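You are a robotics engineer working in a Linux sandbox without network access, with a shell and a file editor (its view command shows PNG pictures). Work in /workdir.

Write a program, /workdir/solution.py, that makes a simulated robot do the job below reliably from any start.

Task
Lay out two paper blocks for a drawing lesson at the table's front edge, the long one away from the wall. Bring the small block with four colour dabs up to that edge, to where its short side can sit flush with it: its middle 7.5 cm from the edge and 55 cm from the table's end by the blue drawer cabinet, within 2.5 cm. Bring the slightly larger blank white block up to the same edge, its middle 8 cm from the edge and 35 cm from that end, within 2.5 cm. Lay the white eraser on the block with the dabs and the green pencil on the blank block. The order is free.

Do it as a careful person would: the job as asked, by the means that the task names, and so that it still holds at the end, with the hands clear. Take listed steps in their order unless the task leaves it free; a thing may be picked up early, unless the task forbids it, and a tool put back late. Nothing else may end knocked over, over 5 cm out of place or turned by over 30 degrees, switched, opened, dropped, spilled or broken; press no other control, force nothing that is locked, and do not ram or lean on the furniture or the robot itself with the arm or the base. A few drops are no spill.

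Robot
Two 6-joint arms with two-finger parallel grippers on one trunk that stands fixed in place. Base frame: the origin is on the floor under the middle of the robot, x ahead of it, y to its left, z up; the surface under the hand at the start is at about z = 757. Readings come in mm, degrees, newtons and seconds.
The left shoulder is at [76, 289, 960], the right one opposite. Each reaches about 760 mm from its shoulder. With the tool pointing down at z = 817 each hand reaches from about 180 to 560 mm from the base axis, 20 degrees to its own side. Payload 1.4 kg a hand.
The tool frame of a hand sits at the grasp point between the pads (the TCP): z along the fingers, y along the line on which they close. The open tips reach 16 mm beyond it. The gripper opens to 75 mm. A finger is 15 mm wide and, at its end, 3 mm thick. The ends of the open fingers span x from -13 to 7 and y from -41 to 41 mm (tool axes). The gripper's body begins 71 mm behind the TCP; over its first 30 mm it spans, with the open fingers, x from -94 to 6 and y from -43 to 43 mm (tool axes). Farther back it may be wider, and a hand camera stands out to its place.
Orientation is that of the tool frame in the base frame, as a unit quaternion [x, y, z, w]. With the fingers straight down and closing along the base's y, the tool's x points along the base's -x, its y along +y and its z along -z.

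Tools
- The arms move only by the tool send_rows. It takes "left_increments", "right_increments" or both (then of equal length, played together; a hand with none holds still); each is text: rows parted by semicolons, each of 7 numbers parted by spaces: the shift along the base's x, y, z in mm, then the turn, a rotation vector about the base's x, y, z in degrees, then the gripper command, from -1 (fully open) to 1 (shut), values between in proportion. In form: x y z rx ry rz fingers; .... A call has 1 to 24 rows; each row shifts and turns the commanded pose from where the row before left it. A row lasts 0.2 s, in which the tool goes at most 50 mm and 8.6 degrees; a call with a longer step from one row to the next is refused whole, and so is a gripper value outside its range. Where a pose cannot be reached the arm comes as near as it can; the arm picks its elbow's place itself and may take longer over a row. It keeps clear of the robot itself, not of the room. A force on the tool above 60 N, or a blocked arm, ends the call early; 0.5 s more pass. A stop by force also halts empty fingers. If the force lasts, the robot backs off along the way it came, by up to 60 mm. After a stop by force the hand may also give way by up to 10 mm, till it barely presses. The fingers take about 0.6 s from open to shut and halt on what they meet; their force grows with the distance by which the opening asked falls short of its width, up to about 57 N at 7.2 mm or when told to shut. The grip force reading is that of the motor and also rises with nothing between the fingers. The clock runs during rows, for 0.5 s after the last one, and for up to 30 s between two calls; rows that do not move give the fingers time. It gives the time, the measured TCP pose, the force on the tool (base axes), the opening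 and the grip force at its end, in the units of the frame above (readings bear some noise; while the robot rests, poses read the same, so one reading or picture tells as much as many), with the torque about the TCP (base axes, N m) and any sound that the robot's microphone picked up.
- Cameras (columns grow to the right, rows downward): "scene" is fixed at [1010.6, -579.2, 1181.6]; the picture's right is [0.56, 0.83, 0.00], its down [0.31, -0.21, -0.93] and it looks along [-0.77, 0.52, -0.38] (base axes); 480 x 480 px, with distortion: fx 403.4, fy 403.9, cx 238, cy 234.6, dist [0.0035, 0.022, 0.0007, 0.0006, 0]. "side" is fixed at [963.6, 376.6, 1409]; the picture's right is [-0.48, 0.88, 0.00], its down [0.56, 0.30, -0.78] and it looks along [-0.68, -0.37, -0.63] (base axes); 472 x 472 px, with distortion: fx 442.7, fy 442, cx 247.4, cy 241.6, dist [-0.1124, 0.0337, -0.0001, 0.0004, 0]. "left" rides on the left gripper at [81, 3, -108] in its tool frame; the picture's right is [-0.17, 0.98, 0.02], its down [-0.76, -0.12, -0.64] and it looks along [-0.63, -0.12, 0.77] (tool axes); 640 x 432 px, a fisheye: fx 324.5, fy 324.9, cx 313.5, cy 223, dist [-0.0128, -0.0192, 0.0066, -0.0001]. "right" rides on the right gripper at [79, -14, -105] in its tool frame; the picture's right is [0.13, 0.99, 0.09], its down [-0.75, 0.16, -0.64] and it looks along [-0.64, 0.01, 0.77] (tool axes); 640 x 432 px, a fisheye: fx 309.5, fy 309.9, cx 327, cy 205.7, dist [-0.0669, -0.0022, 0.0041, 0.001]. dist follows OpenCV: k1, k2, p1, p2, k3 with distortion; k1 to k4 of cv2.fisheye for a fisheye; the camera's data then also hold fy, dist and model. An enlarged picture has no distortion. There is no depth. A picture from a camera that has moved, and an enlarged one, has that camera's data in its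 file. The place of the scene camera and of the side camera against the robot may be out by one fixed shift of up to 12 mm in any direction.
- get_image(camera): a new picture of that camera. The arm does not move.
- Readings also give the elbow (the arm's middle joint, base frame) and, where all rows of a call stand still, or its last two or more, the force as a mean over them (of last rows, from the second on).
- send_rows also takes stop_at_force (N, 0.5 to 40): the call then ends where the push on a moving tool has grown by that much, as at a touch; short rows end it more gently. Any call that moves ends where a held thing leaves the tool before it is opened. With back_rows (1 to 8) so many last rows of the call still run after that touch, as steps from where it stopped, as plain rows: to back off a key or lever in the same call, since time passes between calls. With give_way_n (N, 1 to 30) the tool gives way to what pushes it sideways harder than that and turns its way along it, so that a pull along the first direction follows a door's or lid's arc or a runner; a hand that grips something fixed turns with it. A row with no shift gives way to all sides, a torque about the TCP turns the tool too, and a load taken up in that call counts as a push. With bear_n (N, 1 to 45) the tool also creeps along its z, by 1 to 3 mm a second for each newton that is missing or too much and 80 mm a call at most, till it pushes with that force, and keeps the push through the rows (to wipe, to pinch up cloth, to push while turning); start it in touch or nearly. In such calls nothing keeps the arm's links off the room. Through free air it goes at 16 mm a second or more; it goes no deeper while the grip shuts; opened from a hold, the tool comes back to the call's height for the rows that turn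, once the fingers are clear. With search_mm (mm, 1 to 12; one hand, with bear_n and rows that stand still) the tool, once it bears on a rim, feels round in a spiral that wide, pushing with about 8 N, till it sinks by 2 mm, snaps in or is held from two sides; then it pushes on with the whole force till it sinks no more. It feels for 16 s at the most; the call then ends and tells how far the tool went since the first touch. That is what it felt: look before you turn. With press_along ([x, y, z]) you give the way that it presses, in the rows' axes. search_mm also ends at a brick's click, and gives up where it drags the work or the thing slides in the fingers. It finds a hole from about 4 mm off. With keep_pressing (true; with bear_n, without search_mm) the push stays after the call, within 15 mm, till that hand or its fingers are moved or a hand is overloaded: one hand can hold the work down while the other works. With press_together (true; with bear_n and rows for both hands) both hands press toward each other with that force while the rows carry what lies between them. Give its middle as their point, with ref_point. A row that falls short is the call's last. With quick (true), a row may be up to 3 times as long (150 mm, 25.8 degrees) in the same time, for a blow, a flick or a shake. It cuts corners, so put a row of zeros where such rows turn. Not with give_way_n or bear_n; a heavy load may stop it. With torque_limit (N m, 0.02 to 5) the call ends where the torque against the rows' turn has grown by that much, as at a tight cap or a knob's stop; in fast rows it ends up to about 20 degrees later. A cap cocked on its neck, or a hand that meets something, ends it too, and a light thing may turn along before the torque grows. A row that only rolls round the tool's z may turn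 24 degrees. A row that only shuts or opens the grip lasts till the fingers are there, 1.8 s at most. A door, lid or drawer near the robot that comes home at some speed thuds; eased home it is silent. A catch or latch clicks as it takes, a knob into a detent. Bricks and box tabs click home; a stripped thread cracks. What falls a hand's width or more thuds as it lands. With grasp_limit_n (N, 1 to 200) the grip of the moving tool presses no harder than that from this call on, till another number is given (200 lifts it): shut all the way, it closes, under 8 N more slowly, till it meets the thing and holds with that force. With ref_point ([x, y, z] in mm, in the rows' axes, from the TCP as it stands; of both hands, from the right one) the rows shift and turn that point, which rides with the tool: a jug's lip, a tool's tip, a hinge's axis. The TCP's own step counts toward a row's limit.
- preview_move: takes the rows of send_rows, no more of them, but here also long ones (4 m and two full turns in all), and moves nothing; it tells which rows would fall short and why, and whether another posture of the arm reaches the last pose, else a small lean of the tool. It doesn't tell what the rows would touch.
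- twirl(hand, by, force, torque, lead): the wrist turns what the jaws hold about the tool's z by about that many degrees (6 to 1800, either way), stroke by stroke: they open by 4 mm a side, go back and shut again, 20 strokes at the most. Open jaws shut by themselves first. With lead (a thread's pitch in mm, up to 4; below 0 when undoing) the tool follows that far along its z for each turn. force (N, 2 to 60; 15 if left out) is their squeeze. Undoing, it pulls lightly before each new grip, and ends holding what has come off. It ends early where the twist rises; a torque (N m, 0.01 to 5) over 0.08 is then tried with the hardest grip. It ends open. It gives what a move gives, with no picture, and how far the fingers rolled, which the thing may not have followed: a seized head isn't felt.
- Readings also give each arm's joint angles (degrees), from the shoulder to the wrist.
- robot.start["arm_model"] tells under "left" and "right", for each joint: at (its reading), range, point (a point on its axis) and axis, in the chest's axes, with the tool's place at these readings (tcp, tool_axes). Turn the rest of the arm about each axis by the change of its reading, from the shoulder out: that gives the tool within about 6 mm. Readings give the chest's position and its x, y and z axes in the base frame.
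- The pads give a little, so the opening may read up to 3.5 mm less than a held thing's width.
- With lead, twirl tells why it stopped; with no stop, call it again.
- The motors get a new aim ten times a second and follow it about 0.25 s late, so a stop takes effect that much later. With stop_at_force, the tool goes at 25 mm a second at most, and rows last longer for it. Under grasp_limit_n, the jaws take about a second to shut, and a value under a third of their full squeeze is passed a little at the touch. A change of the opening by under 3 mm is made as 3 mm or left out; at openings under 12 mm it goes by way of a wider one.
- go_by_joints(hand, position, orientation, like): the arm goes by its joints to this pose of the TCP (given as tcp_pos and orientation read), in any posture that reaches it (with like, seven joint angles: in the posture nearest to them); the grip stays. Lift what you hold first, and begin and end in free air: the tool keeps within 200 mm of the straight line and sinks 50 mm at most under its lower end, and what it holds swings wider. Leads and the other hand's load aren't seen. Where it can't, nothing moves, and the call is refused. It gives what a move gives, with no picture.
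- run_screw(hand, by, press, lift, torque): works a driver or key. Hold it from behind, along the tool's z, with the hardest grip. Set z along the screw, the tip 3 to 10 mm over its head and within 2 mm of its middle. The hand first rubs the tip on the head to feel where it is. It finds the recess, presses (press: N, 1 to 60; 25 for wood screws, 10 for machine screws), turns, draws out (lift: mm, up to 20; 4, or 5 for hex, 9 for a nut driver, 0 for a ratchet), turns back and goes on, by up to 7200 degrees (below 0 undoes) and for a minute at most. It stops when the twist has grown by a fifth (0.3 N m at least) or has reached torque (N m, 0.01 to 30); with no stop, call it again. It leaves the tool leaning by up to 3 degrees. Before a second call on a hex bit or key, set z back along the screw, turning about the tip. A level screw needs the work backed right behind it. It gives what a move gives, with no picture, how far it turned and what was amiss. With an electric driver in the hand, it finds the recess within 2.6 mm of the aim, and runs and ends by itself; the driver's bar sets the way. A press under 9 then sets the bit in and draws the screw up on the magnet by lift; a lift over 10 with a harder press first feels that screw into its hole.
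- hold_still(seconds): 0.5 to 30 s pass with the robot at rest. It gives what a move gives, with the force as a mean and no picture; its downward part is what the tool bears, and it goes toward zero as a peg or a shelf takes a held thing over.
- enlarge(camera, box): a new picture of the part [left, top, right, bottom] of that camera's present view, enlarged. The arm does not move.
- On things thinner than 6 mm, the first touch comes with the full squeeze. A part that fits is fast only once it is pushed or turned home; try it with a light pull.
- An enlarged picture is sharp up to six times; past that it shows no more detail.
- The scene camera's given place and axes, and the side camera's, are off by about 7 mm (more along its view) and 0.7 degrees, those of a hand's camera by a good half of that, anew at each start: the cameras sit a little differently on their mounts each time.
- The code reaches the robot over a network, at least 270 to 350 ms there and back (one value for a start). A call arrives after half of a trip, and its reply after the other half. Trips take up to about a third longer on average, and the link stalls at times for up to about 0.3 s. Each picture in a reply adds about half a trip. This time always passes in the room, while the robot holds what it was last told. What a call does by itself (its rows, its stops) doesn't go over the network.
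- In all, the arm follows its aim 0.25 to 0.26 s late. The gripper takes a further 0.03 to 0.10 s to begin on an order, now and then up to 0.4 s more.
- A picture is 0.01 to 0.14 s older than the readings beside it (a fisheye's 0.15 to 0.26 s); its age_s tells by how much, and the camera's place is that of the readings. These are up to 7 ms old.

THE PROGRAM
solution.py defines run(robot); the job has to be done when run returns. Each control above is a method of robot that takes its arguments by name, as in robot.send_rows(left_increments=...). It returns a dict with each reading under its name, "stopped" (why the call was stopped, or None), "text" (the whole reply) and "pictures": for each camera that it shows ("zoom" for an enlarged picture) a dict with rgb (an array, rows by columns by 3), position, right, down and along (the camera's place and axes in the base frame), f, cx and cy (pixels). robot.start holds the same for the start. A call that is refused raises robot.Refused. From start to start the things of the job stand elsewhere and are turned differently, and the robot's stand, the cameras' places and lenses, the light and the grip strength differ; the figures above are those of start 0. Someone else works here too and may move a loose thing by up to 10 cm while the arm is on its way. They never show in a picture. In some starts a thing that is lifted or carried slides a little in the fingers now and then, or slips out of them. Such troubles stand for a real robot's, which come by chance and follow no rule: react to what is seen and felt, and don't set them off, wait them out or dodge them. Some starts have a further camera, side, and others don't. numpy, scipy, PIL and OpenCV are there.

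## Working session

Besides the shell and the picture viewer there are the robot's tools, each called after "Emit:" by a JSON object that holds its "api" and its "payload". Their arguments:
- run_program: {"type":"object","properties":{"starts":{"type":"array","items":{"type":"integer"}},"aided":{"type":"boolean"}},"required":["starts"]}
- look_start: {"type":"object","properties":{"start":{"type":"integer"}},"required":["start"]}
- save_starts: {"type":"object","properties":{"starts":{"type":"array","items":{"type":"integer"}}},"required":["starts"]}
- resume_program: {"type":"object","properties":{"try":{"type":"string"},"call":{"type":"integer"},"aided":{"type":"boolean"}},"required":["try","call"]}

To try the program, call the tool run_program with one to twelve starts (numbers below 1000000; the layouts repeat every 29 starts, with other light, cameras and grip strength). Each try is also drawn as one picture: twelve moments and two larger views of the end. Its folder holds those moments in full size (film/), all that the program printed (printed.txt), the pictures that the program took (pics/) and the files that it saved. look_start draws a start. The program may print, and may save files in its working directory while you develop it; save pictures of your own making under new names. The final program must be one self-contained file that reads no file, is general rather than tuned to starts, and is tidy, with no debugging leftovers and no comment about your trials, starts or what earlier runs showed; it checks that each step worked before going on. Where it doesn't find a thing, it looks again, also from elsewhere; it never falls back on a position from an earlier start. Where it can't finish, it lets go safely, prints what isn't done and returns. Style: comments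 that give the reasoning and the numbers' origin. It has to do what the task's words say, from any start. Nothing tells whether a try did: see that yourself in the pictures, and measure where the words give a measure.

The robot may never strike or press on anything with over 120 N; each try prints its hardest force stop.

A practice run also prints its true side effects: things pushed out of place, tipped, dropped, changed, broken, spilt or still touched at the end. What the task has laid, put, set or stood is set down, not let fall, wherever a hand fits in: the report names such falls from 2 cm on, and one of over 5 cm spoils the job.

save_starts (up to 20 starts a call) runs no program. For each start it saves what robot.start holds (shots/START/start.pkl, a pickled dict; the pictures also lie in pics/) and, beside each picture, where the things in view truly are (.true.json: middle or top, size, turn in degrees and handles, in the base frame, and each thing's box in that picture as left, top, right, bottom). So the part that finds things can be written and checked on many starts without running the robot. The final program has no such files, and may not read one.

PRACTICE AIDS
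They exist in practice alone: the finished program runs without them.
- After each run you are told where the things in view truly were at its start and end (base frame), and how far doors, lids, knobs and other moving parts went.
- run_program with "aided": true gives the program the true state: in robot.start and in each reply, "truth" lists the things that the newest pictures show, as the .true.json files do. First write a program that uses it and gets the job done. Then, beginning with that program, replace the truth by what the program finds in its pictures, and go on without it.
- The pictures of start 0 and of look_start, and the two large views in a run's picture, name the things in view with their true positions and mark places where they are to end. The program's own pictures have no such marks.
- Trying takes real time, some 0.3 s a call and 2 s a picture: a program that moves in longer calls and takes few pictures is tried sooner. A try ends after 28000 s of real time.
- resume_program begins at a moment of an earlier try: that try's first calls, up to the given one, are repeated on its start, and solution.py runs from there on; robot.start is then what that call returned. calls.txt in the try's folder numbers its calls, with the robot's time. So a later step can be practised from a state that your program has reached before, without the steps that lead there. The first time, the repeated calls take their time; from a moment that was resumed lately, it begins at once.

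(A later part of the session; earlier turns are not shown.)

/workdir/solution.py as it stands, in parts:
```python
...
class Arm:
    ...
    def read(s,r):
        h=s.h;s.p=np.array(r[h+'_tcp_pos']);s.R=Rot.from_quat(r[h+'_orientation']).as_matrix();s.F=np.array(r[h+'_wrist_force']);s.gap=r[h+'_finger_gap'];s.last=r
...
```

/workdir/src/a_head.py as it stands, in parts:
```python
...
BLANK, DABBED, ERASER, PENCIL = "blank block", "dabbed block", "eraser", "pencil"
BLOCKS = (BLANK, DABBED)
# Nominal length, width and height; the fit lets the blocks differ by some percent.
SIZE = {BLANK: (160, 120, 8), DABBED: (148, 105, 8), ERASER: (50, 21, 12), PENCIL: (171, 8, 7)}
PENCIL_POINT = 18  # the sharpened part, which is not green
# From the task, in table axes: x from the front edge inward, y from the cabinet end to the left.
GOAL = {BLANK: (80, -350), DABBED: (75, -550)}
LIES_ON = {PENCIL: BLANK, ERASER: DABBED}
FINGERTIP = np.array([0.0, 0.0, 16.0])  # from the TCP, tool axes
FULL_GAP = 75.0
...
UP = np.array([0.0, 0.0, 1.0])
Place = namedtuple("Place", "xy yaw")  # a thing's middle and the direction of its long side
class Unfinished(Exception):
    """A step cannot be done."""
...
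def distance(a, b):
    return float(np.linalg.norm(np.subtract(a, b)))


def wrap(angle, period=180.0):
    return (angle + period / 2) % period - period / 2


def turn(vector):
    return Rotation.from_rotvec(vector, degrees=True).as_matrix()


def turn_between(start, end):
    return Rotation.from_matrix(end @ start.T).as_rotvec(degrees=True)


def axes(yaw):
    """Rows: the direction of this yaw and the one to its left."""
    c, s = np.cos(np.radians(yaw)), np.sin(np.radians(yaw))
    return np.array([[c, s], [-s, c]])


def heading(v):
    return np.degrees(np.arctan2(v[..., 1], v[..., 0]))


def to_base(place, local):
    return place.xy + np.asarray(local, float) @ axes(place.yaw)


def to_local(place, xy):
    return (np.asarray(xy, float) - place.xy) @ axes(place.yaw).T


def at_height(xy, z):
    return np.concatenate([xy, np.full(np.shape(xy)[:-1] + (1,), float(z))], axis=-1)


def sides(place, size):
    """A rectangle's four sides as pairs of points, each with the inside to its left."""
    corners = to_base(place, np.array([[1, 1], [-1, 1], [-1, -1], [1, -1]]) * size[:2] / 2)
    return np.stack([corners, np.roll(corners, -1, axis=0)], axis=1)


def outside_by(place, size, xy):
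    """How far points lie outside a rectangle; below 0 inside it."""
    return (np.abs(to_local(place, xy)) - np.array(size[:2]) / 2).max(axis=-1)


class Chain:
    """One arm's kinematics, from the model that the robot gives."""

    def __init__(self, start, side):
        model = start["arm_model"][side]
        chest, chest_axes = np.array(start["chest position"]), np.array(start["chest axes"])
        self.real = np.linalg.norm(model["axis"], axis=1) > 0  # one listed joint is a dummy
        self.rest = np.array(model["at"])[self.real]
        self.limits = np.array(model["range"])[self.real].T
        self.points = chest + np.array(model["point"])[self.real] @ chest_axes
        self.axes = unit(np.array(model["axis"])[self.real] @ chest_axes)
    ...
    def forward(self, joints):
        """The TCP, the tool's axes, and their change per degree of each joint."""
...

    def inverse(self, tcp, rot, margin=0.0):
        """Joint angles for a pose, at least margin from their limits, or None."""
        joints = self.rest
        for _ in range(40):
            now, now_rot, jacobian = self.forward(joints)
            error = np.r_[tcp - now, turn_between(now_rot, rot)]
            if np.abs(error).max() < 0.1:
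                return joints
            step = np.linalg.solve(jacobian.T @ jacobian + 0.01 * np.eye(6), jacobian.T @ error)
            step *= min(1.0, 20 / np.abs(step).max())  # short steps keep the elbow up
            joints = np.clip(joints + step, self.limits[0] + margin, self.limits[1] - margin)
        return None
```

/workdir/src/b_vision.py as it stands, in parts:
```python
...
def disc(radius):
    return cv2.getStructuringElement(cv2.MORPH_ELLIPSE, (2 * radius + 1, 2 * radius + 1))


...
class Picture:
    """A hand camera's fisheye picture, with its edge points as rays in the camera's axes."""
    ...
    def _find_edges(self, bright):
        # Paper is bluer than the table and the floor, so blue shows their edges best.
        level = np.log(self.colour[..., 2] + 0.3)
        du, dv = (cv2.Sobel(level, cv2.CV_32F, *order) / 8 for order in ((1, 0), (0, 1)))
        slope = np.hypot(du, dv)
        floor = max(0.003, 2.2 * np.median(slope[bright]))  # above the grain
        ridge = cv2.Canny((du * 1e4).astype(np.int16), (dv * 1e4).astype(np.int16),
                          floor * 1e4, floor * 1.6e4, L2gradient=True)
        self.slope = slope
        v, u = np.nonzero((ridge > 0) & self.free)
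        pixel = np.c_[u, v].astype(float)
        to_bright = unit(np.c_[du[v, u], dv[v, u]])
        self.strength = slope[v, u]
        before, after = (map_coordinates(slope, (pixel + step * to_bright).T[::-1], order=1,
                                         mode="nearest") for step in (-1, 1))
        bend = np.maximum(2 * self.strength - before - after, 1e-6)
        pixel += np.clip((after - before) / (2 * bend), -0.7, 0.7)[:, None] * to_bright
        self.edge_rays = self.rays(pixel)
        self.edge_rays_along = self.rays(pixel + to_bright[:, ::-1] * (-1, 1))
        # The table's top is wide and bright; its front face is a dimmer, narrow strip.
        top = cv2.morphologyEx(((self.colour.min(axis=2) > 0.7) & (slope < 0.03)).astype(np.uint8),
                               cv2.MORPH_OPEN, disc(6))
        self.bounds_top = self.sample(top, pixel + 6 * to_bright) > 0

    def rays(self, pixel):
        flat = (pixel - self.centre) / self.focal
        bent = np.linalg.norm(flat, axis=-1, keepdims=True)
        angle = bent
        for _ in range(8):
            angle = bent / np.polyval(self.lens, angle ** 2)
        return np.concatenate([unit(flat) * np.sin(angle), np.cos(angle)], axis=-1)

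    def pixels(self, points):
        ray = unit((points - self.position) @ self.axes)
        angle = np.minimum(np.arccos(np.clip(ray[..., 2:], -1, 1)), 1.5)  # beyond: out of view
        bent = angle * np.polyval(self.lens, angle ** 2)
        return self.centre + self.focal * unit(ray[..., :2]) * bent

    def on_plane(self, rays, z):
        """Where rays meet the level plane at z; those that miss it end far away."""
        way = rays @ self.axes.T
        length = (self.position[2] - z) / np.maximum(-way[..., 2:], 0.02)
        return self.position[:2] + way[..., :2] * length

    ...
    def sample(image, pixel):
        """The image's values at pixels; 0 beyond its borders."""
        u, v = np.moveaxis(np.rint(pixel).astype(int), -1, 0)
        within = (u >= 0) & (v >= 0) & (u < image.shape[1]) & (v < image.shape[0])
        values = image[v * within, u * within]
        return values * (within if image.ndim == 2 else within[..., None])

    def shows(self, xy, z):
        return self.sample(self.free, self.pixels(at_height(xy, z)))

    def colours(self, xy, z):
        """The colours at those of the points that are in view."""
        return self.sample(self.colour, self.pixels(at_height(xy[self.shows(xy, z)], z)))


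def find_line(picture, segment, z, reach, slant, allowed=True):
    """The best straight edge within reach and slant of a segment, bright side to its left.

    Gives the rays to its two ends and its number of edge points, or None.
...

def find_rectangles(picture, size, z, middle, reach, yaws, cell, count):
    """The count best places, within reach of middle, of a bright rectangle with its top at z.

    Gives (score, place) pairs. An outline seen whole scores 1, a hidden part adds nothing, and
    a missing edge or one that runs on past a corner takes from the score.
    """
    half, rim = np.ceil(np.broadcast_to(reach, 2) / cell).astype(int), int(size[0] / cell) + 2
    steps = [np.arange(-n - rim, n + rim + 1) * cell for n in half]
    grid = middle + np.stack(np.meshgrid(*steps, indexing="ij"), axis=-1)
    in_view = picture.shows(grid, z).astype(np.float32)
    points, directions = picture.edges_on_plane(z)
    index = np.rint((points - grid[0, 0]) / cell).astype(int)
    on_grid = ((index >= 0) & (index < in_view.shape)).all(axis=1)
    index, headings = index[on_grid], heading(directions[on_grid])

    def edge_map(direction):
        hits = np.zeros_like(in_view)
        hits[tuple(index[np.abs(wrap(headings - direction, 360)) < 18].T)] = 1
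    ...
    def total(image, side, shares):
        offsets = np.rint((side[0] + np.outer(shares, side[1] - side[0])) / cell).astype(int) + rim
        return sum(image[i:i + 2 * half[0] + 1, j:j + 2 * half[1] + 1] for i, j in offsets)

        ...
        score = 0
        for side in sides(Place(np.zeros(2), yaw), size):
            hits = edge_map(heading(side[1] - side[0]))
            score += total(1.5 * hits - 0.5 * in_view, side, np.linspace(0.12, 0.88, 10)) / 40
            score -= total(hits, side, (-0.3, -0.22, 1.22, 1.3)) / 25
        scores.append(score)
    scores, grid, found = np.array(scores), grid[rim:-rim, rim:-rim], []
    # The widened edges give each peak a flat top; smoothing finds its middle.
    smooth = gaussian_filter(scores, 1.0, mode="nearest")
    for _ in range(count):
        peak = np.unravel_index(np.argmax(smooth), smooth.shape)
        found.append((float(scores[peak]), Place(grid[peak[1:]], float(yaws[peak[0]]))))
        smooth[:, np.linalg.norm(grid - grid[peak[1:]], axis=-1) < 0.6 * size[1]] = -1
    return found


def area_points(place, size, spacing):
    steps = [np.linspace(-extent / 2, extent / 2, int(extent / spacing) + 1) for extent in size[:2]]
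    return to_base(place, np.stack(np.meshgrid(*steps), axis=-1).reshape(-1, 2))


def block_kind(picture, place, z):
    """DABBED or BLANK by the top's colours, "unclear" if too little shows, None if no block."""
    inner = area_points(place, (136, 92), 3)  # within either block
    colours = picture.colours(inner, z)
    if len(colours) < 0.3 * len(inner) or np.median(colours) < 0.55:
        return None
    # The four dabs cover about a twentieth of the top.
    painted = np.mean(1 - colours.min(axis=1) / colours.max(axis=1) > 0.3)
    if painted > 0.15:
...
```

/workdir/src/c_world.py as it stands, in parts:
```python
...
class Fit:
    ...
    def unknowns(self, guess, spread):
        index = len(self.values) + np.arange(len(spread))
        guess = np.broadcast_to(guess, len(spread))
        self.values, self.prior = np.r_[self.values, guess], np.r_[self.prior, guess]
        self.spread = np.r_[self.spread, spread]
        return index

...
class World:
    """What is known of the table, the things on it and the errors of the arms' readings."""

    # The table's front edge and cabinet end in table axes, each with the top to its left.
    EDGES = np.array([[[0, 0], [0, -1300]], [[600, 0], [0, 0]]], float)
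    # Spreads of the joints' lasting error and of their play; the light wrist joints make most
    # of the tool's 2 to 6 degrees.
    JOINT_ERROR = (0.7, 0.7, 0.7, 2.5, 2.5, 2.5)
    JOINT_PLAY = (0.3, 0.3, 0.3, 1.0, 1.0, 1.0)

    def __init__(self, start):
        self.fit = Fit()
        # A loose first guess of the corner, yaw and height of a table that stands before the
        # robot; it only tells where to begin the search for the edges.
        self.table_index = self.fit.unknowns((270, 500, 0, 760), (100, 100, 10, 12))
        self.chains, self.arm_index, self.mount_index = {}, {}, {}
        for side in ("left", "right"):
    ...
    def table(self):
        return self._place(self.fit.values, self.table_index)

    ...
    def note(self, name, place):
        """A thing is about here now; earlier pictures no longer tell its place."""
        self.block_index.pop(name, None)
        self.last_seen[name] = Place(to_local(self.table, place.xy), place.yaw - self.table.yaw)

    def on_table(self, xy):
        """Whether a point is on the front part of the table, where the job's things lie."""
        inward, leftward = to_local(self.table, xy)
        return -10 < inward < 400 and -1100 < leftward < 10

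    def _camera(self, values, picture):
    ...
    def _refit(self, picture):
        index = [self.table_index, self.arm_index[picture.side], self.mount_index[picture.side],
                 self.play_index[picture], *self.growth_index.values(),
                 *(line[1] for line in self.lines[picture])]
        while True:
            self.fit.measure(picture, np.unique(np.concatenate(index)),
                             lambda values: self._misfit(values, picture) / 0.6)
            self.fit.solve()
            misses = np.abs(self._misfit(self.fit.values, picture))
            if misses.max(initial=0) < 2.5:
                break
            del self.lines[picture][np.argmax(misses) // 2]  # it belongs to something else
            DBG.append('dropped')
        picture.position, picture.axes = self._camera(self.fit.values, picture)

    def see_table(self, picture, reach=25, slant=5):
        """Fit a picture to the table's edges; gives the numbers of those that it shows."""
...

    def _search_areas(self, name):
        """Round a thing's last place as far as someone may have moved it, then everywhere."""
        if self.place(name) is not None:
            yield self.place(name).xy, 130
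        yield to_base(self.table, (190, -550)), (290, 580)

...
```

```bash
cd /workdir && python3 - <<'E'
import re
a=open('src/a_head.py').read()
a=a.replace('''SIZE = {BLANK: (160, 120, 8), DABBED: (148, 105, 8), ERASER: (50, 21, 12), PENCIL: (171, 8, 7)}
PENCIL_POINT = 18  # the sharpened part, which is not green
''','''SIZE = {BLANK: (160, 120, 8), DABBED: (148, 105, 8), ERASER: (50, 21, 12), PENCIL: (171, 8, 7)}
PENCIL_GREEN = 153  # its length without the sharpened point
''')
a=a.replace('''    def inverse(self, tcp, rot, margin=0.0):
        """Joint angles for a pose, at least margin from their limits, or None."""
        joints = self.rest
        for _ in range(40):
            now, now_rot, jacobian = self.forward(joints)
''','''    def inverse(self, tcp, rot, offsets, margin):
        """Readings, at least margin from their limits, that with offsets give a pose; or None."""
        joints = self.rest
        for _ in range(30):
            now, now_rot, jacobian = self.forward(joints + offsets)
''')
a=a.replace('''

class Chain:''','''

def area_points(place, size, spacing):
    steps = [np.linspace(-extent / 2, extent / 2, int(extent / spacing) + 2) for extent in size[:2]]
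    return to_base(place, np.stack(np.meshgrid(*steps), axis=-1).reshape(-1, 2))


def alike(place, other, shift, angle):
    return (other is not None and distance(place.xy, other.xy) < shift
            and abs(wrap(place.yaw - other.yaw)) < angle)


class Chain:''')
open('src/a_head.py','w').write(a)

b=open('src/b_vision.py').read()
b=b[:b.index('def area_points')]
b=b.replace('''        return self.sample(self.colour, self.pixels(at_height(xy[self.shows(xy, z)], z)))
''','''        return self.sample(self.colour, self.pixels(at_height(xy[self.shows(xy, z)], z)))

    def slant(self, xy, z):
        """How far from straight down a point is seen."""
        return np.degrees(np.arctan2(distance(xy, self.position[:2]), self.position[2] - z))
''')
b=b.replace("        self.slope = slope\n","")
b=b.replace('''def find_rectangles(picture, size, z, middle, reach, yaws, cell, count):
    """The count best places, within reach of middle, of a bright rectangle with its top at z.
''','''def find_rectangles(picture, size, z, cell, on_table):
    """The five best places on the table of a bright rectangle with its top at z.
''')
b=b.replace('''    half, rim = np.ceil(np.broadcast_to(reach, 2) / cell).astype(int), int(size[0] / cell) + 2
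    steps = [np.arange(-n - rim, n + rim + 1) * cell for n in half]
    grid = middle + np.stack(np.meshgrid(*steps, indexing="ij"), axis=-1)
''','''    half, rim = int((picture.position[2] - z + 150) / cell), int(size[0] / cell) + 2
    steps = np.arange(-half - rim, half + rim + 1) * cell
    grid = picture.position[:2] + np.stack(np.meshgrid(steps, steps, indexing="ij"), axis=-1)
    yaws = np.linspace(-90, 90, int(1.2 * size[0] / cell), endpoint=False)
''')
b=b.replace("image[i:i + 2 * half[0] + 1, j:j + 2 * half[1] + 1]","image[i:i + 2 * half + 1, j:j + 2 * half + 1]")
b=b.replace('''    smooth = gaussian_filter(scores, 1.0, mode="nearest")
    for _ in range(count):''','''    smooth = gaussian_filter(scores, 1.0, mode=("wrap", "nearest", "nearest"))
    smooth[:, ~on_table(grid)] = scores[:, ~on_table(grid)] = -1
    for _ in range(5):''')
b+='''def find_blocks(picture, name, z, known, on_table):
    """Likely places of a block with its top at z, the best first.

    Where the block is known to be, a part of its outline will do. Anywhere else it must show
    well enough to tell it from the other block and from the open sketchbook.
    """
    for score, place in find_rectangles(picture, SIZE[name], z, 4.0, on_table):
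        inner = area_points(place, np.subtract(SIZE[name], 16), 3)
        red, _, blue = picture.colours(inner, z).T
        if score < 0.33 or len(red) == 0 or np.median(blue) < 0.4:
            continue
        # The red and yellow dabs cover about 3 % of the top; a painted page has far more.
        painted = np.mean((blue < 0.8 * red) & (red > 0.75 * np.median(red)))
        if name == DABBED:
            clear = score > 0.5 and 0.008 < painted < 0.08
        else:
            clear = score > 0.64 and painted < 0.008 and len(red) > 0.9 * len(inner)
        if alike(place, known, 30, 20) or (clear and picture.slant(place.xy, z) < 55):
            yield place


def find_eraser(picture, z, known, on_table):
    """The place of the best whitish box on the surface at z, flat or on its side; or None."""
    length, width, height = SIZE[ERASER]
    found = []
    for size, handicap in (((length, width, height), 0.0), ((length, height, width), 0.15)):
        level = z + size[2]
        for score, place in find_rectangles(picture, size, level, 2.0, on_table):
            points = area_points(place, np.add(size, 70), 2)
            out = outside_by(place, size, points)
            top, rim, around = (picture.colours(points[zone], level)
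                                for zone in (out < -3, (out > 1) & (out < 6), out > 20))
            if min(len(top), len(rim), len(around)) == 0 or picture.slant(place.xy, z) > 60:
                continue
            ground = np.median(around, axis=0)
            red, _, blue = np.median(top, axis=0) / ground
            plain = np.mean(around.min(axis=1) > np.maximum(0.8 * around.max(axis=1), 0.45))
            # Unlike a stain or a piece of tape, it has shaded sides.
            raised = np.percentile(rim.mean(axis=1), 20) < 0.85 * ground.mean()
            creamy = blue < 0.985 * red
            merit = score - handicap + 0.15 * creamy + 0.2 * alike(place, known, 25, 25)
            if merit > 0.72 and raised and plain > 0.72 and blue > max(0.55, 0.85 * red):
                found.append((merit, place))
    return max(found, key=lambda entry: entry[0])[1] if found else None


def find_pencil(picture, z, known, on_table):
    """The place of a thin green rod on the surface at z, or None."""
    z += SIZE[PENCIL][2] / 2
    red, green, blue = np.moveaxis(picture.colour, -1, 0)
    mask = picture.free & (green > 1.1 * red + 0.015) & (green > 1.01 * blue) & (green < 0.75)
    v, u = np.nonzero(mask)
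    points = picture.on_plane(picture.rays(np.c_[u, v]), z)
    labels = cv2.connectedComponents(cv2.dilate(mask.astype(np.uint8), disc(2)))[1][v, u]
    found = []
    for label in np.flatnonzero(np.bincount(labels) >= 60):
        blob = points[labels == label]
        middle = blob.mean(axis=0)
        rod = Place(middle, heading(np.linalg.svd(blob - middle, full_matrices=False)[2][0]))
        along, across = to_local(rod, blob).T
        if (across.std() > 4.5 or np.ptp(along) < 40 or not on_table(middle)
                or picture.slant(middle, z) > 65):
            continue
        # Join the pieces that the lettering or a glint cuts off.
        along = np.sort(to_local(rod, points[outside_by(rod, (300, 10), points) < 0])[:, 0])
        along = max(np.split(along, np.flatnonzero(np.diff(along) > 25) + 1), key=len)
        if len(along) < 60:
            continue
        ends, length = along[[0, -1]], np.ptp(along)
        # An end counts only where the picture goes on beyond it.
        seen = picture.shows(to_base(rod, np.c_[ends + (-6, 6), (0, 0)]), z)
        expected = (known is not None and abs(to_local(rod, known.xy)[1]) < 25
                    and abs(wrap(rod.yaw - known.yaw)) < 20
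                    and ends[0] - 20 < to_local(rod, known.xy)[0] < ends[1] + 20)
        if (0.75 if seen.all() else 0.5) < length / PENCIL_GREEN < 1.25 and seen.any():
            shift = (ends + (PENCIL_GREEN / 2, -PENCIL_GREEN / 2))[seen].mean()
        elif expected:
            shift = to_local(rod, known.xy)[0]
        else:
            continue
        found.append((len(along), Place(to_base(rod, (shift, 0)), wrap(rod.yaw))))
    return max(found, key=lambda entry: entry[0])[1] if found else None


'''
open('src/b_vision.py','w').write(b)

c=open('src/c_world.py').read()
c=c.replace("            DBG.append('dropped')\n","")
c=c.replace("JOINT_ERROR = (0.7, 0.7, 0.7,","JOINT_ERROR = (1.0, 0.7, 0.7,").replace("JOINT_PLAY = (0.3, 0.3, 0.3, 1.0, 1.0, 1.0)","JOINT_PLAY = (0.2, 0.2, 0.2, 0.8, 0.8, 0.8)")
c=c.replace('''        """Whether a point is on the front part of the table, where the job's things lie."""
        inward, leftward = to_local(self.table, xy)
        return -10 < inward < 400 and -1100 < leftward < 10
''','''        """Whether points are on the front part of the table, which the arms can reach."""
        inward, leftward = np.moveaxis(to_local(self.table, xy), -1, 0)
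        return (inward > -10) & (inward < 400) & (leftward > -1150) & (leftward < 10)

    def surface(self, xy):
        """The height at a point of the table, or of the block that lies there."""
        for name in BLOCKS:
            if self.place(name) and outside_by(self.place(name), SIZE[name], xy) < 0:
                return self.height + SIZE[name][2]
        return self.height

    def clearance(self, xy, names):
        """How far points are from the nearest of these things; 100 at the most."""
        return np.min([np.full(np.shape(xy)[:-1], 100.0)] + [
            outside_by(self.place(name), SIZE[name], xy) for name in names if self.place(name)], 0)

    def goal(self, block):
        return Place(to_base(self.table, GOAL[block]), self.table.yaw)

    def joint_errors(self, side):
        return self.fit.values[self.arm_index[side]]
''')
c=c[:c.index('    def _search_areas')]+'''    def see(self, picture, name):
        """Find a thing in a picture that is fitted to the table; tells whether it is there."""
        known = self.place(name)
        if name in BLOCKS:
            places = find_blocks(picture, name, self.height + SIZE[name][2], known, self.on_table)
            return any(self._fit_block(picture, name, place) for place in places)
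        find = find_eraser if name == ERASER else find_pencil
        place = find(picture, self.surface(known.xy) if known else self.height, known, self.on_table)
        if place:
            self.note(name, place)
        return place is not None

    def _fit_block(self, picture, name, place):
        """Add a block's sides to the fit; a long and a short one at least must hold there."""
        index, known = self.block_index.get(name), self.place(name)
        if known:
            place = Place(place.xy, known.yaw + wrap(place.yaw - known.yaw))
        lines = {number: find_line(picture, side, self.height + SIZE[name][2], 9, 8)
                 for number, side in enumerate(sides(place, SIZE[name]))}
        lines = {number: line[0] for number, line in lines.items() if line}
        if len({number % 2 for number in lines}) < 2:
            return False
        if index is None or not alike(place, known, 18, 8):
            index = self.fit.unknowns(np.r_[place.xy, place.yaw], (50, 50, 20))
        self.lines[picture] += [(name, index, *line) for line in lines.items()]
        self._refit(picture)
        if len({line[2] % 2 for line in self.lines[picture] if line[1] is index}) < 2:
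            return False
        self.block_index[name] = index
        return True


'''
open('src/c_world.py','w').write(c)
E
cat > src/d_hand.py <<'E'
# --------------------------------------------------------------------------------- the hands

class Hand:
    """One arm. Its poses are the true ones, by the fit, of the middle between the fingertips."""

    def __init__(self, robot, world, side):
        self.robot, self.world, self.side = robot, world, side
        self.chain = world.chains[side]
        self.shoulder = self.chain.points[0, :2]
        self.reading = robot.start
        self.aim = self.read_pose  # the commanded TCP pose, which the soft arm trails
        self.gap = FULL_GAP
        self.load = None  # the thing in the jaws

    @property
    def read_pose(self):
        return (np.array(self.reading[f"{self.side}_tcp_pos"], float),
                Rotation.from_quat(self.reading[f"{self.side}_orientation"]).as_matrix())

    @property
    def pose(self):
        joints = np.array(self.reading[f"{self.side}_joint angles"])[self.chain.real]
        model, model_rot, _ = self.chain.forward(joints)
        true, true_rot, _ = self.chain.forward(joints + self.world.joint_errors(self.side))
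        tcp, rot = self.read_pose
        rot = true_rot @ model_rot.T @ rot
        return tcp + true - model + rot @ FINGERTIP, rot

    @property
    def lag(self):
        """How far the tool is above its command; in touch, each mm presses with 0.5 to 1 N."""
        return self.read_pose[0][2] - self.aim[0][2]

    @property
    def holds(self):
        # The pencil, the thinnest load, may read 3.5 mm under its 7.
        return self.load is not None and self.reading[f"{self.side}_finger_gap"] > 3

    def bearing(self, xy):
        return heading(xy[:2] - self.shoulder)

    def joints_for(self, tip, rot, margin):
        offsets = self.world.joint_errors(self.side)
        return self.chain.inverse(tip - rot @ FINGERTIP, rot, offsets, margin)

    def reaches(self, poses):
        return all(self.joints_for(tip, rot, 5) is not None for tip, rot in poses)

    def leanings(self, xy, yaw):
        """Orientations of this yaw from upright to leaning outward, which lengthens the reach."""
        for lean in range(0, 40, 3):  # any further, and the camera nears the table
            yield (turn(np.r_[-lean * axes(self.bearing(xy))[1], 0])
                   @ turn(yaw * UP) @ POINTING_DOWN)

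    def nudge(self, shift=(0, 0, 0), spin=(0, 0, 0), step=35, still=0):
        """Shift and turn the command, by step mm and 7 degrees a row at the most."""
        count = int(max(np.linalg.norm(shift) / step, np.linalg.norm(spin) / 7)) + 1
        count = min(count, 24 - still)
        fingers = 1 - 2 * self.gap / FULL_GAP
        rows = [np.r_[shift, spin] / count] * count + [np.zeros(6)] * still
        text = "; ".join(" ".join(f"{value:.3f}" for value in (*row, fingers)) for row in rows)
        # 20 N holds these light things many times over and marks neither wood nor rubber.
        self.reading = self.robot.send_rows(**{f"{self.side}_increments": text}, grasp_limit_n=20)
        stopped = self.reading["stopped"]
        if not stopped and "out of reach" not in self.reading["text"]:
            self.aim = (self.aim[0] + shift, turn(spin) @ self.aim[1])
            return True
        self.aim = self.read_pose  # the robot starts anew from where it got to
        if stopped and "left the tool" not in stopped:
            raise Unfinished(f"the {self.side} hand was stopped: {stopped}")
        return False

    def go(self, tip, rot, gap=None, step=35):
        """Move in a straight line through free air, and come to rest."""
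        joints = self.joints_for(tip, rot, 1)
        if joints is None:
            raise Unfinished(f"a pose is out of the {self.side} hand's reach")
        tcp, rot, _ = self.chain.forward(joints)
        still = 1 if gap in (None, self.gap) else 4
        self.gap = self.gap if gap is None else gap
        for _ in range(2):
            if self.nudge(tcp - self.aim[0], turn_between(self.aim[1], rot), step, still):
                break
            self.check_load()

    def check_load(self):
        if self.load and not self.holds:
            raise Unfinished(f"the {self.load} is not in the jaws")

    def steer(self, tip, rot, rise, gain):
        """Add a share of the tool's sideways and angular error to the command."""
        now, now_rot = self.pose
        error = tip - now - (rot - now_rot) @ FINGERTIP
        self.nudge(np.r_[gain * error[:2], rise], gain * turn_between(now_rot, rot), step=10)

    def touch(self, tip, rot):
        """Come down until the fingertips, or what they hold, meet the surface at tip.

        The force reading is mostly friction, so the touch is told by the tool's staying behind.
        """
        self.go(tip + 20 * UP, rot, step=15)
        lags = []
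        for _ in range(20):
            above = self.pose[0][2] - tip[2]
            self.steer(tip, rot, -4, 0.6 if above > 10 and len(lags) < 4 else 0)
            self.check_load()
            lags.append(self.lag)
            # Friction alone holds the arm back by up to 5 mm in two steps; high above the
            # surface it takes more to be sure.
            if len(lags) > 2 and lags[-1] - lags[-3] > 5 and (above < 8 or lags[-1] - lags[0] > 10):
                return
            if above < -15:
                break
        raise Unfinished(f"the {self.side} hand met no surface")

    def unload(self):
        """Take up the arm's spring, so that nothing is flicked or rubbed along."""
        tcp, rot = self.read_pose
        self.nudge(tcp - self.aim[0] - 6 * UP, turn_between(self.aim[1], rot), step=10)
        self.nudge(8 * UP)
        for _ in range(6):
            if self.read_pose[0][2] > tcp[2] + 1.5:
                break
            self.nudge(3 * UP)

    def set_gap(self, gap):
        self.gap = gap
        self.nudge(still=5)

    def picture(self):
        data = self.robot.get_image(camera=self.side)["pictures"][self.side]
        return Picture(data, self.side, self.reading)


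E
cat > src/e_job.py <<'E'
# ----------------------------------------------------------------------------------- the job

class Job:
    """One hand works at a time; the other waits at its own side."""

    HOVER = 50  # the last look before a touch; here a degree of error makes only 1 mm
    # A load clears a block's 8 mm in spite of the arm's sag, yet cannot fall far if it slips.
    CARRY = 24
    JAWS = {ERASER: 44, PENCIL: 32}  # 12 mm to spare on either side

    def __init__(self, robot):
        self.robot, self.world = robot, World(robot.start)
        self.left, self.right = (Hand(robot, self.world, side) for side in ("left", "right"))
        self.hand = self.right

    # Looking

    def park(self):
        """Wait high before the shoulder, over the floor or the table's edge."""
        self.hand.go(np.r_[self.hand.shoulder * (1, 1.1) + (190, 0), self.world.height + 210],
                     POINTING_DOWN, gap=0)

    def use(self, hand):
        if hand is not self.hand:
            self.park()
            self.hand = hand

    def nearest_hand(self, *points):
        """The hand with the shortest reach to all the points; in doubt, the one at work."""
        return min(self.left, self.right, key=lambda hand: max(
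            distance(hand.shoulder, xy) for xy in points) - 40 * (hand is self.hand))

    def look_at(self, xy, away, yaw=None):
        """Point the shut fingers at a spot from this far, so that they do not hide it."""
        hand, spot = self.hand, np.r_[xy, self.world.height]
        for rot in hand.leanings(xy, hand.bearing(xy) if yaw is None else yaw):
            if hand.reaches([(spot - away * rot[:, 2], rot)]):
                hand.go(spot - away * rot[:, 2], rot, gap=0)
                return True
        return False

    def look(self, names=tuple(SIZE), **search):
        """Take a picture; gives those of the named things that it shows."""
        picture = self.hand.picture()
        self.world.see_table(picture, **search)
        return [name for name in names if self.world.see(picture, name)]

    def survey(self):
        """Find the table's corner, then follow its front edge with each hand."""
        world = self.world
        self.use(self.left)
        for x, y, yaw in ((250, 260, 0), (300, 340, 0), (220, 340, 15), (300, 180, -15)):
            self.hand.go(np.array([x, y, world.height + 225]), turn(yaw * UP) @ POINTING_DOWN, 0)
            picture = self.hand.picture()
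            if len(world.see_table(picture, reach=150, slant=15)) == 2:
                break
        else:
            raise Unfinished("the table's corner by the cabinet was not found")
        for name in SIZE:
            world.see(picture, name)
        # Views at several wrist angles separate the joints' errors. Both hands see the blocks,
        # which ties the right one to the far corner.
        for hand, along, yaw in ((self.left, -180, 20), (self.left, -450, -20),
                                 (self.right, -850, 0), (self.right, -600, 20)):
            self.use(hand)
            if self.look_at(to_base(world.table, (50, along)), 220, yaw):
                self.look(reach=60, slant=12)

    def find(self, name):
        """Look for a thing where it was last, then round about, then all along the table."""
        world, known = self.world, self.world.place(name)
        spots = [to_base(world.table, (inward, along))
                 for inward in (170, 70, 270) for along in range(-120, -1100, -230)]
        views = [(xy, 220) for xy in spots]
        if known:
            nearby = [(known.xy + shift, 220) for shift in ((0, 0), (-50, 90), (50, -90))]
            views = [(known.xy, 140)] + nearby + views
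        for xy, away in views:
            self.use(self.nearest_hand(xy))
            if self.look_at(xy, away) and name in self.look():
                return
        raise Unfinished(f"the {name} was not found")

    def reach(self, name, plan):
        """Put the fingers down at a thing as plan() says, following it if someone moves it."""
        hand, world = self.hand, self.world
        doubted = None
        for _ in range(5):
            before = world.place(name)
            tip, rot, gap = plan()
            hand.go(tip + self.HOVER * UP, rot, gap)
            if not self.look([name]):
                break
            if not alike(world.place(name), before, 15, 12):
                continue
            before = world.place(name)
            hand.touch(*plan()[:2])
            # The eraser shows badly in the hand's shadow; the jaws' gap will tell instead. A
            # thing found unmoved after a doubt was only badly seen, too.
            if (name == ERASER or alike(before, doubted, 10, 8)
                    or self.look([name]) and alike(world.place(name), before, 18, 15)):
                return
            doubted = before
            world.note(name, before)
            self.rise()
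        raise Unfinished(f"the {name} is not where it was seen")

    def rise(self):
        self.hand.unload()
        self.hand.nudge(self.HOVER * UP, step=20)

    # Sliding a block

    def route(self, name):
        """Places of a block, 15 mm apart, on a short way to its goal past the other things."""
        world = self.world
        start, goal = world.place(name), world.goal(name)
        others = [other for other in SIZE if other != name and not self.rides(other, name)]
        inward, along = to_local(world.table, start.xy)

        def through(corner):
            way = np.array([start.xy, corner, goal.xy])
            gone = np.r_[0, np.cumsum(np.linalg.norm(np.diff(way, axis=0), axis=1))]
            shares = np.linspace(0, 1, int(gone[-1] / 15) + 3)[1:]
            return [Place(np.array([np.interp(share * gone[-1], gone, axis) for axis in way.T]),
                          start.yaw + share * wrap(goal.yaw - start.yaw)) for share in shares]

        def cost(places):
            room = [world.clearance(area_points(place, SIZE[name], 7), others).min()
                    for place in places]
            return len(places) + np.maximum(10 - np.array(room), 0).sum()

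        # No detour leads further in, where the sketchbook lies, or out over the edge.
        corners = [to_base(world.table, (x, y)) for x in np.linspace(90, max(inward, 90), 5)
                   for y in np.linspace(along, 2 * GOAL[name][1] - along, 9)]
        return min((through(corner) for corner in [(start.xy + goal.xy) / 2] + corners), key=cost)

    def rides(self, item, block):
        place = self.world.place(item)
        return item in LIES_ON and place is not None and self.world.clearance(place.xy, [block]) < 0

    def plan_press(self, name):
        """Spread fingertips on the near half of a block, so that it trails them steadily."""
        hand, world, place = self.hand, self.world, self.world.place(name)
        for along in (-25, -45, 0, 25, 45):
            xy = to_base(Place(place.xy, wrap(place.yaw)), (along, 0))
            tip = np.r_[xy, world.height + SIZE[name][2]]
            # Closing across the arm's plane keeps both fingertips level at any lean.
            for yaw in (hand.bearing(xy), wrap(place.yaw)):
                fingers = to_base(Place(xy, yaw), [(0, FULL_GAP / 2), (0, -FULL_GAP / 2)])
                if world.clearance(fingers, LIES_ON).min() < 12:
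                    continue
                for rot in hand.leanings(xy, yaw):
                    above = tip + (self.HOVER + 15) * UP
                    if hand.reaches([(above, rot), carried(above, rot, place, world.goal(name))]):
                        return tip, rot, FULL_GAP
        raise Unfinished(f"the {name} is out of reach")

    def slide(self, name):
        world = self.world
        self.use(self.nearest_hand(world.place(name).xy, world.goal(name).xy))
        self.reach(name, lambda: self.plan_press(name))
        hand = self.hand
        riders = [item for item in LIES_ON if self.rides(item, name)]
        hand.nudge(-4 * UP, still=1)  # some 10 N: the pads grip paper better than the table does
        for _ in range(3):
            start, (tip, rot) = world.place(name), hand.pose
            places = self.route(name)
            for place in places + places[-1:] * 2:  # the arm trails, so let it catch up
                hand.steer(*carried(tip, rot, start, place), rise=0, gain=1)
                world.note(name, place)
            for item in riders:
                xy, yaw = world.place(item)
                world.note(item, Place(to_base(place, to_local(start, xy)),
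                                       yaw + place.yaw - start.yaw))
            if not self.look([name]) or alike(world.place(name), world.goal(name), 4, 3):
                break
        self.rise()
        world.note(name, world.place(name))

    # Laying the eraser or the pencil

    def plan_grip(self, name):
        """Fingertips on the surface beside a thing's middle, or as near it as there is room."""
        hand, world, place = self.hand, self.world, self.world.place(name)
        gap, options = self.JAWS[name], []
        for along in np.linspace(-0.25, 0.25, 7) * SIZE[name][0]:
            for across in (0, -5, 5):
                xy = to_base(place, (along, across))
                fingers = to_base(Place(xy, place.yaw), [(0, gap / 2), (0, -gap / 2)])
                beside = [other for other in SIZE
                          if other != name and world.clearance(xy, [other]) > 0]
                crowding = max(0, 8 - world.clearance(fingers, beside).min())
                options.append((10 * crowding + abs(along) + 4 * abs(across), xy))
        xy = min(options, key=lambda option: option[0])[1]
        tip = np.r_[xy, world.surface(xy)]
        # Of the two ways round, the one with the camera toward the shoulder; in doubt, as now.
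        middle = hand.bearing(xy)
        middle += np.clip(wrap(heading(-hand.pose[1][:, 0]) - middle, 360), -10, 10)
        for rot in hand.leanings(xy, middle + wrap(place.yaw - middle)):
            if hand.reaches([(tip + (self.HOVER + 10) * UP, rot)]):
                return tip, rot, gap
        raise Unfinished(f"the {name} is out of reach")

    def plan_release(self, name):
        """The pose that centres the held thing on its block, level as it was picked up."""
        hand, world = self.hand, self.world
        (tip, rot), block = hand.pose, world.place(LIES_ON[name])
        tip = np.r_[tip[:2], world.surface(block.xy)]
        # The jaws have centred and squared the thing, but not shifted it lengthwise.
        jaws = Place(tip[:2], heading(rot[:, 1]) - 90)
        held = Place(to_base(jaws, (to_local(jaws, world.place(name).xy)[0], 0)), jaws.yaw)
        # The pencil is longer than the block but fits along a diagonal.
        slants = (-33, 33, 147, -147) if name == PENCIL else (0, 90, -90, 180)
        for slant in sorted(slants, key=lambda angle: abs(
                wrap(block.yaw + angle - hand.bearing(block.xy), 360))):
            pose = carried(tip, rot, held, Place(block.xy, block.yaw + slant), period=360)
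            if hand.reaches([pose, (pose[0] + (self.HOVER + 10) * UP, pose[1])]):
                return pose
        raise Unfinished(f"the {LIES_ON[name]} is out of reach")

    def lay(self, name):
        world = self.world
        self.use(self.nearest_hand(world.place(name).xy, world.place(LIES_ON[name]).xy))
        self.reach(name, lambda: self.plan_grip(name))
        hand = self.hand
        hand.load = name
        hand.set_gap(0)
        hand.check_load()
        (start, start_rot), (end, end_rot) = hand.pose, self.plan_release(name)
        hand.unload()
        level = start[2] - world.surface(start[:2]) + world.height + self.CARRY
        spin, count = turn_between(start_rot, end_rot), int(distance(start, end) / 50) + 2
        for share in np.linspace(0, 1, count + 1):
            tip = start + share * (end - start)
            hand.steer(tip, turn(share * spin) @ start_rot, level - hand.pose[0][2], gain=1)
            self.note_load()
            hand.check_load()
        hand.touch(end, end_rot)
        self.release()
        world.note(name, Place(world.place(LIES_ON[name]).xy, world.place(name).yaw))

    def note_load(self):
        tip, rot = self.hand.pose
        self.world.note(self.hand.load, Place(tip[:2], heading(rot[:, 1]) - 90))

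    def release(self):
        """Let go of what has been set down; fingers that still pressed would drag the block."""
        hand = self.hand
        self.note_load()
        hand.unload()
        hand.load = None
        hand.set_gap(hand.reading[f"{hand.side}_finger_gap"] + 16)
        hand.nudge(self.HOVER * UP, step=12)
        for block in BLOCKS:
            if self.world.clearance(hand.pose[0][:2], [block]) < 0:
                self.world.note(block, self.world.place(block))

    # The whole

    def back_off(self):
        """After a failed step: set down what is held, and get clear of the table."""
        hand = self.hand
        tip, rot = hand.pose
        if hand.holds:
            hand.touch(np.r_[tip[:2], self.world.surface(tip[:2])], rot)
            self.release()
        hand.load = None
        if hand.pose[0][2] < self.world.height + self.HOVER:
            self.rise()

    def in_place(self, name, shift=8, angle=6):
        place = self.world.place(name)
        if place is None:
            return False
        if name in BLOCKS:
            return alike(place, self.world.goal(name), shift, angle)
        # Well on the block: all of the eraser, and the middle three quarters of the pencil.
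        part = area_points(place, np.multiply(SIZE[name], 0.75 if name == PENCIL else 1.2), 10)
        return self.world.clearance(part, [LIES_ON[name]]).max() < 0

    def settle(self, name):
        """Move a thing till a fresh picture shows it in place; tells whether one was needed."""
        for attempt in range(7):
            try:
                self.find(name)
                # Aim well within the task's 25 mm, but do not fuss for ever.
                if self.in_place(name, *((8, 6) if attempt < 3 else (15, 12))):
                    return attempt > 0
                if attempt < 6:
                    (self.slide if name in BLOCKS else self.lay)(name)
            except (Unfinished, self.robot.Refused) as trouble:
                print(f"{name}: {trouble}")
                self.back_off()
        raise Unfinished(f"the {name} could not be put in place")

    def do(self):
        self.survey()
        for name in SIZE:
            if self.world.place(name) is None:
                self.find(name)
        for _ in range(4):  # till one whole round finds nothing to do
            if not any([self.settle(name) for name in (BLANK, DABBED, ERASER, PENCIL)]):
                return


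def carried(tip, rot, start, end, period=180.0):
    """The pose of a hand that goes along with a thing from one place to another."""
    spin = turn(wrap(end.yaw - start.yaw, period) * UP)
    return np.r_[end.xy, 0] + spin @ (tip - np.r_[start.xy, 0]), spin @ rot


def run(robot):
    job = Job(robot)
    try:
        job.do()
    except (Unfinished, robot.Refused) as trouble:
        print(f"Not finished: {trouble}")
        job.back_off()
    job.park()
E
cat > src/z_debug.py <<'E'


# ---- development only
import pickle as _pk, time as _time, traceback as _tb
np.set_printoptions(precision=1, suppress=True, linewidth=220)
_OUT = open('out.txt', 'w'); _LOG = []; _run = run; _print = print
def _p(*a): _print(*a, file=_OUT, flush=True)
def print(*a): _print(*a); _p('PRINT', *a)
def _f(v):
    if isinstance(v, Place): return '(%.0f %.0f %.1f)' % (*v.xy, v.yaw)
    if isinstance(v, np.ndarray): return '' if v.ndim == 2 else str(v)
    if isinstance(v, (tuple, list)): return '[' + ' '.join(_f(x) for x in v) + ']'
    return '' if callable(v) else str(v)
class _Rec:
    def __init__(s, r): s.r = r; s.start = r.start; s.Refused = r.Refused; _LOG.append(('start', {}, r.start))
    def __getattr__(s, n):
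        def f(**k):
            r = getattr(s.r, n)(**k); _LOG.append((n, k, r)); return r
        return f
def _wrap(c, n, after=None, before=False):
    g = getattr(c, n)
    def f(s, *a, **k):
        if before: _p(n.upper(), _f(a), 'call', len(_LOG))
        r = g(s, *a, **k)
        if after: after(s, a, r)
        return r
    setattr(c, n, f)
def _nudged(s, a, r):
    R = s.reading; h = s.side
    _p('    ', h[0], 't', R['t'], 'tip', s.pose[0], 'lag', s.read_pose[0] - s.aim[0], turn_between(s.aim[1], s.read_pose[1]), 'F', np.array(R[h + '_wrist_force']), 'gap', R[h + '_finger_gap'], R[h + '_gripper_force'], R['stopped'] or '', '' if r else 'RESET', *[l for l in R['text'].split('\n') if 'reach' in l or 'sound' in l or 'heard' in l])
def _seen(s, a, r):
    if r: p = s.place(a[1]); _p('      saw', a[1], _f(p), 'table', _f(Place(to_local(s.table, p.xy), wrap(p.yaw - s.table.yaw))), len([l for l in s.lines[a[0]] if l[0] == a[1]]))
    _LOG[-1][1].setdefault('seen', {})[a[1]] = (r, s.place(a[1]) and tuple(s.place(a[1]))); _LOG[-1][1].update(cam=(a[0].position, a[0].axes), table=tuple(s.table), z=s.height)
def _tab(s, a, r):
    _p('   PIC', len(_LOG) - 1, a[0].side, 'edges', r, 'table', _f(s.table), '%.1f' % s.height, 'dq', s.joint_errors(a[0].side)); _LOG[-1][1].update(cam=(a[0].position, a[0].axes), table=tuple(s.table), z=s.height)
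_wrap(Hand, 'nudge', _nudged); _wrap(World, 'see', _seen); _wrap(World, 'see_table', _tab)
for _n in ('find', 'slide', 'lay', 'release', 'back_off', 'rise', 'park'): _wrap(Job, _n, before=True)
_wrap(Hand, 'touch', lambda s, a, r: _p('  TOUCHED', s.pose[0] - a[0], 'lean %.0f' % np.degrees(np.arccos(-a[1][2, 2] * .99999))), True)
_wrap(Job, 'route', lambda s, a, r: _p('  ROUTE', _f([Place(to_local(s.world.table, p.xy), p.yaw) for p in r])))
def run(robot):
    try: _run(_Rec(robot))
    except Exception: _p(_tb.format_exc()); raise
    finally: _p('CPU', _time.process_time(), 'calls', len(_LOG)); _pk.dump(_LOG, open('rec.pkl', 'wb'))
E
cat > build.sh <<'E'
#!/bin/bash
# usage: build.sh [final]
cd /workdir; python3 - "$1" <<'P'
import sys
s='\n\n\n'.join(open(f'src/{n}.py').read().strip('\n') for n in('a_head','b_vision','c_world','d_hand','e_job'))+'\n'
open('clean.py','w').write(s)
open('solution.py','w').write(s+('' if sys.argv[1]=='final' else open('src/z_debug.py').read()))
P
python3 -m py_compile solution.py; awk 'length>100{print FILENAME": "FNR": too long"}' clean.py; wc -l clean.py
E
chmod +x build.sh; ./build.sh
```

```text
clean.py: 598: too long
1076 clean.py
```

Emit:
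{"api": "run_program", "payload": {"starts": [0,5]}}

```text
start 0: the program ran to its end; ended at 321 s after 236 calls; force stops 0; side effects: none; picture: runs/006_start0/film.png
truly, at the start (base frame, mm): postcard block middle [423.0, -257.0, 761.0], turned -109.0 degrees; painting table front top [387.0, -388.0, 757.0], turned -91.0 degrees; sketch block middle [491.0, 55.0, 761.0], turned -86.0 degrees; eraser middle [323.0, -367.0, 763.0], turned -141.0 degrees; sketching pencil middle [472.0, 307.0, 760.0], turned -88.0 degrees; forest green paint pan middle [592.0, -576.0, 765.0], turned -109.0 degrees; white paint pan middle [578.0, -618.0, 765.0], turned -109.0 degrees; ochre yellow paint pan middle [606.0, -534.0, 765.0], turned -109.0 degrees; crimson paint pan middle [621.0, -491.0, 765.0], turned -109.0 degrees; round brush middle [599.0, -312.0, 771.0], turned 83.0 degrees; pine green paint pan middle [618.0, -586.0, 765.0], turned -109.0 degrees; blue grey paint pan middle [603.0, -629.0, 765.0], turned -109.0 degrees; lemon yellow paint pan middle [632.0, -542.0, 765.0], turned -109.0 degrees
truly, at the end (base frame, mm): postcard block middle [335.0, -87.0, 761.0], turned -90.0 degrees; painting table front top [387.0, -388.0, 757.0], turned -91.0 degrees; sketch block middle [343.0, 112.0, 761.0], turned -92.0 degrees; eraser middle [338.0, -94.0, 771.0], turned -180.0 degrees; sketching pencil middle [333.0, 118.0, 768.0], turned 145.0 degrees; round brush middle [599.0, -312.0, 771.0], turned 83.0 degrees
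truly, parts that move: sketchbook cover turns from 0 (shut) to 180 (open) degrees: 180 at the start, 180 to 180 on the way, 180 at the end; painted page turns from 0 (shut) to 180 (open) degrees: -0 at the start, -0 to -0 on the way, -0 at the end
solution.py:1114: RuntimeWarning: invalid value encountered in arccos
  _wrap(Hand, 'touch', lambda s, a, r: _p('  TOUCHED', s.pose[0] - a[0], 'lean %.0f' % np.degrees(np.arccos(-a[1][2, 2] * .99999))), True)

start 5: the program ran to its end; ended at 101 s after 49 calls; force stops 0; side effects: none; picture: runs/006_start5/film.png
truly, at the start (base frame, mm): postcard block middle [483.0, -69.0, 769.0], turned -95.0 degrees; painting table front top [407.0, -342.0, 765.0], turned -95.0 degrees; sketch block middle [584.0, 194.0, 769.0], turned -109.0 degrees; eraser middle [404.0, -337.0, 771.0], turned -157.0 degrees; sketching pencil middle [588.0, 366.0, 768.0], turned -95.0 degrees; round brush middle [598.0, -323.0, 780.0], turned 87.0 degrees; crimson paint pan middle [623.0, -552.0, 773.0], turned -91.0 degrees; ochre yellow paint pan middle [622.0, -597.0, 773.0], turned -91.0 degrees; rose madder paint pan middle [650.0, -552.0, 773.0], turned -91.0 degrees; forest green paint pan middle [621.0, -642.0, 773.0], turned -91.0 degrees; lemon yellow paint pan middle [649.0, -597.0, 773.0], turned -91.0 degrees
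truly, at the end (base frame, mm): postcard block middle [483.0, -69.0, 769.0], turned -95.0 degrees; painting table front top [407.0, -342.0, 765.0], turned -95.0 degrees; sketch block middle [584.0, 194.0, 769.0], turned -109.0 degrees; eraser middle [404.0, -337.0, 771.0], turned -157.0 degrees; sketching pencil middle [588.0, 366.0, 768.0], turned -95.0 degrees; round brush middle [598.0, -323.0, 780.0], turned 87.0 degrees
truly, parts that move: sketchbook cover turns from 0 (shut) to 180 (open) degrees: 180 at the start, 180 to 180 on the way, 180 at the end; painted page turns from 0 (shut) to 180 (open) degrees: -0 at the start, -0 to -0 on the way, -0 at the end
Not finished: the pencil was not found
```

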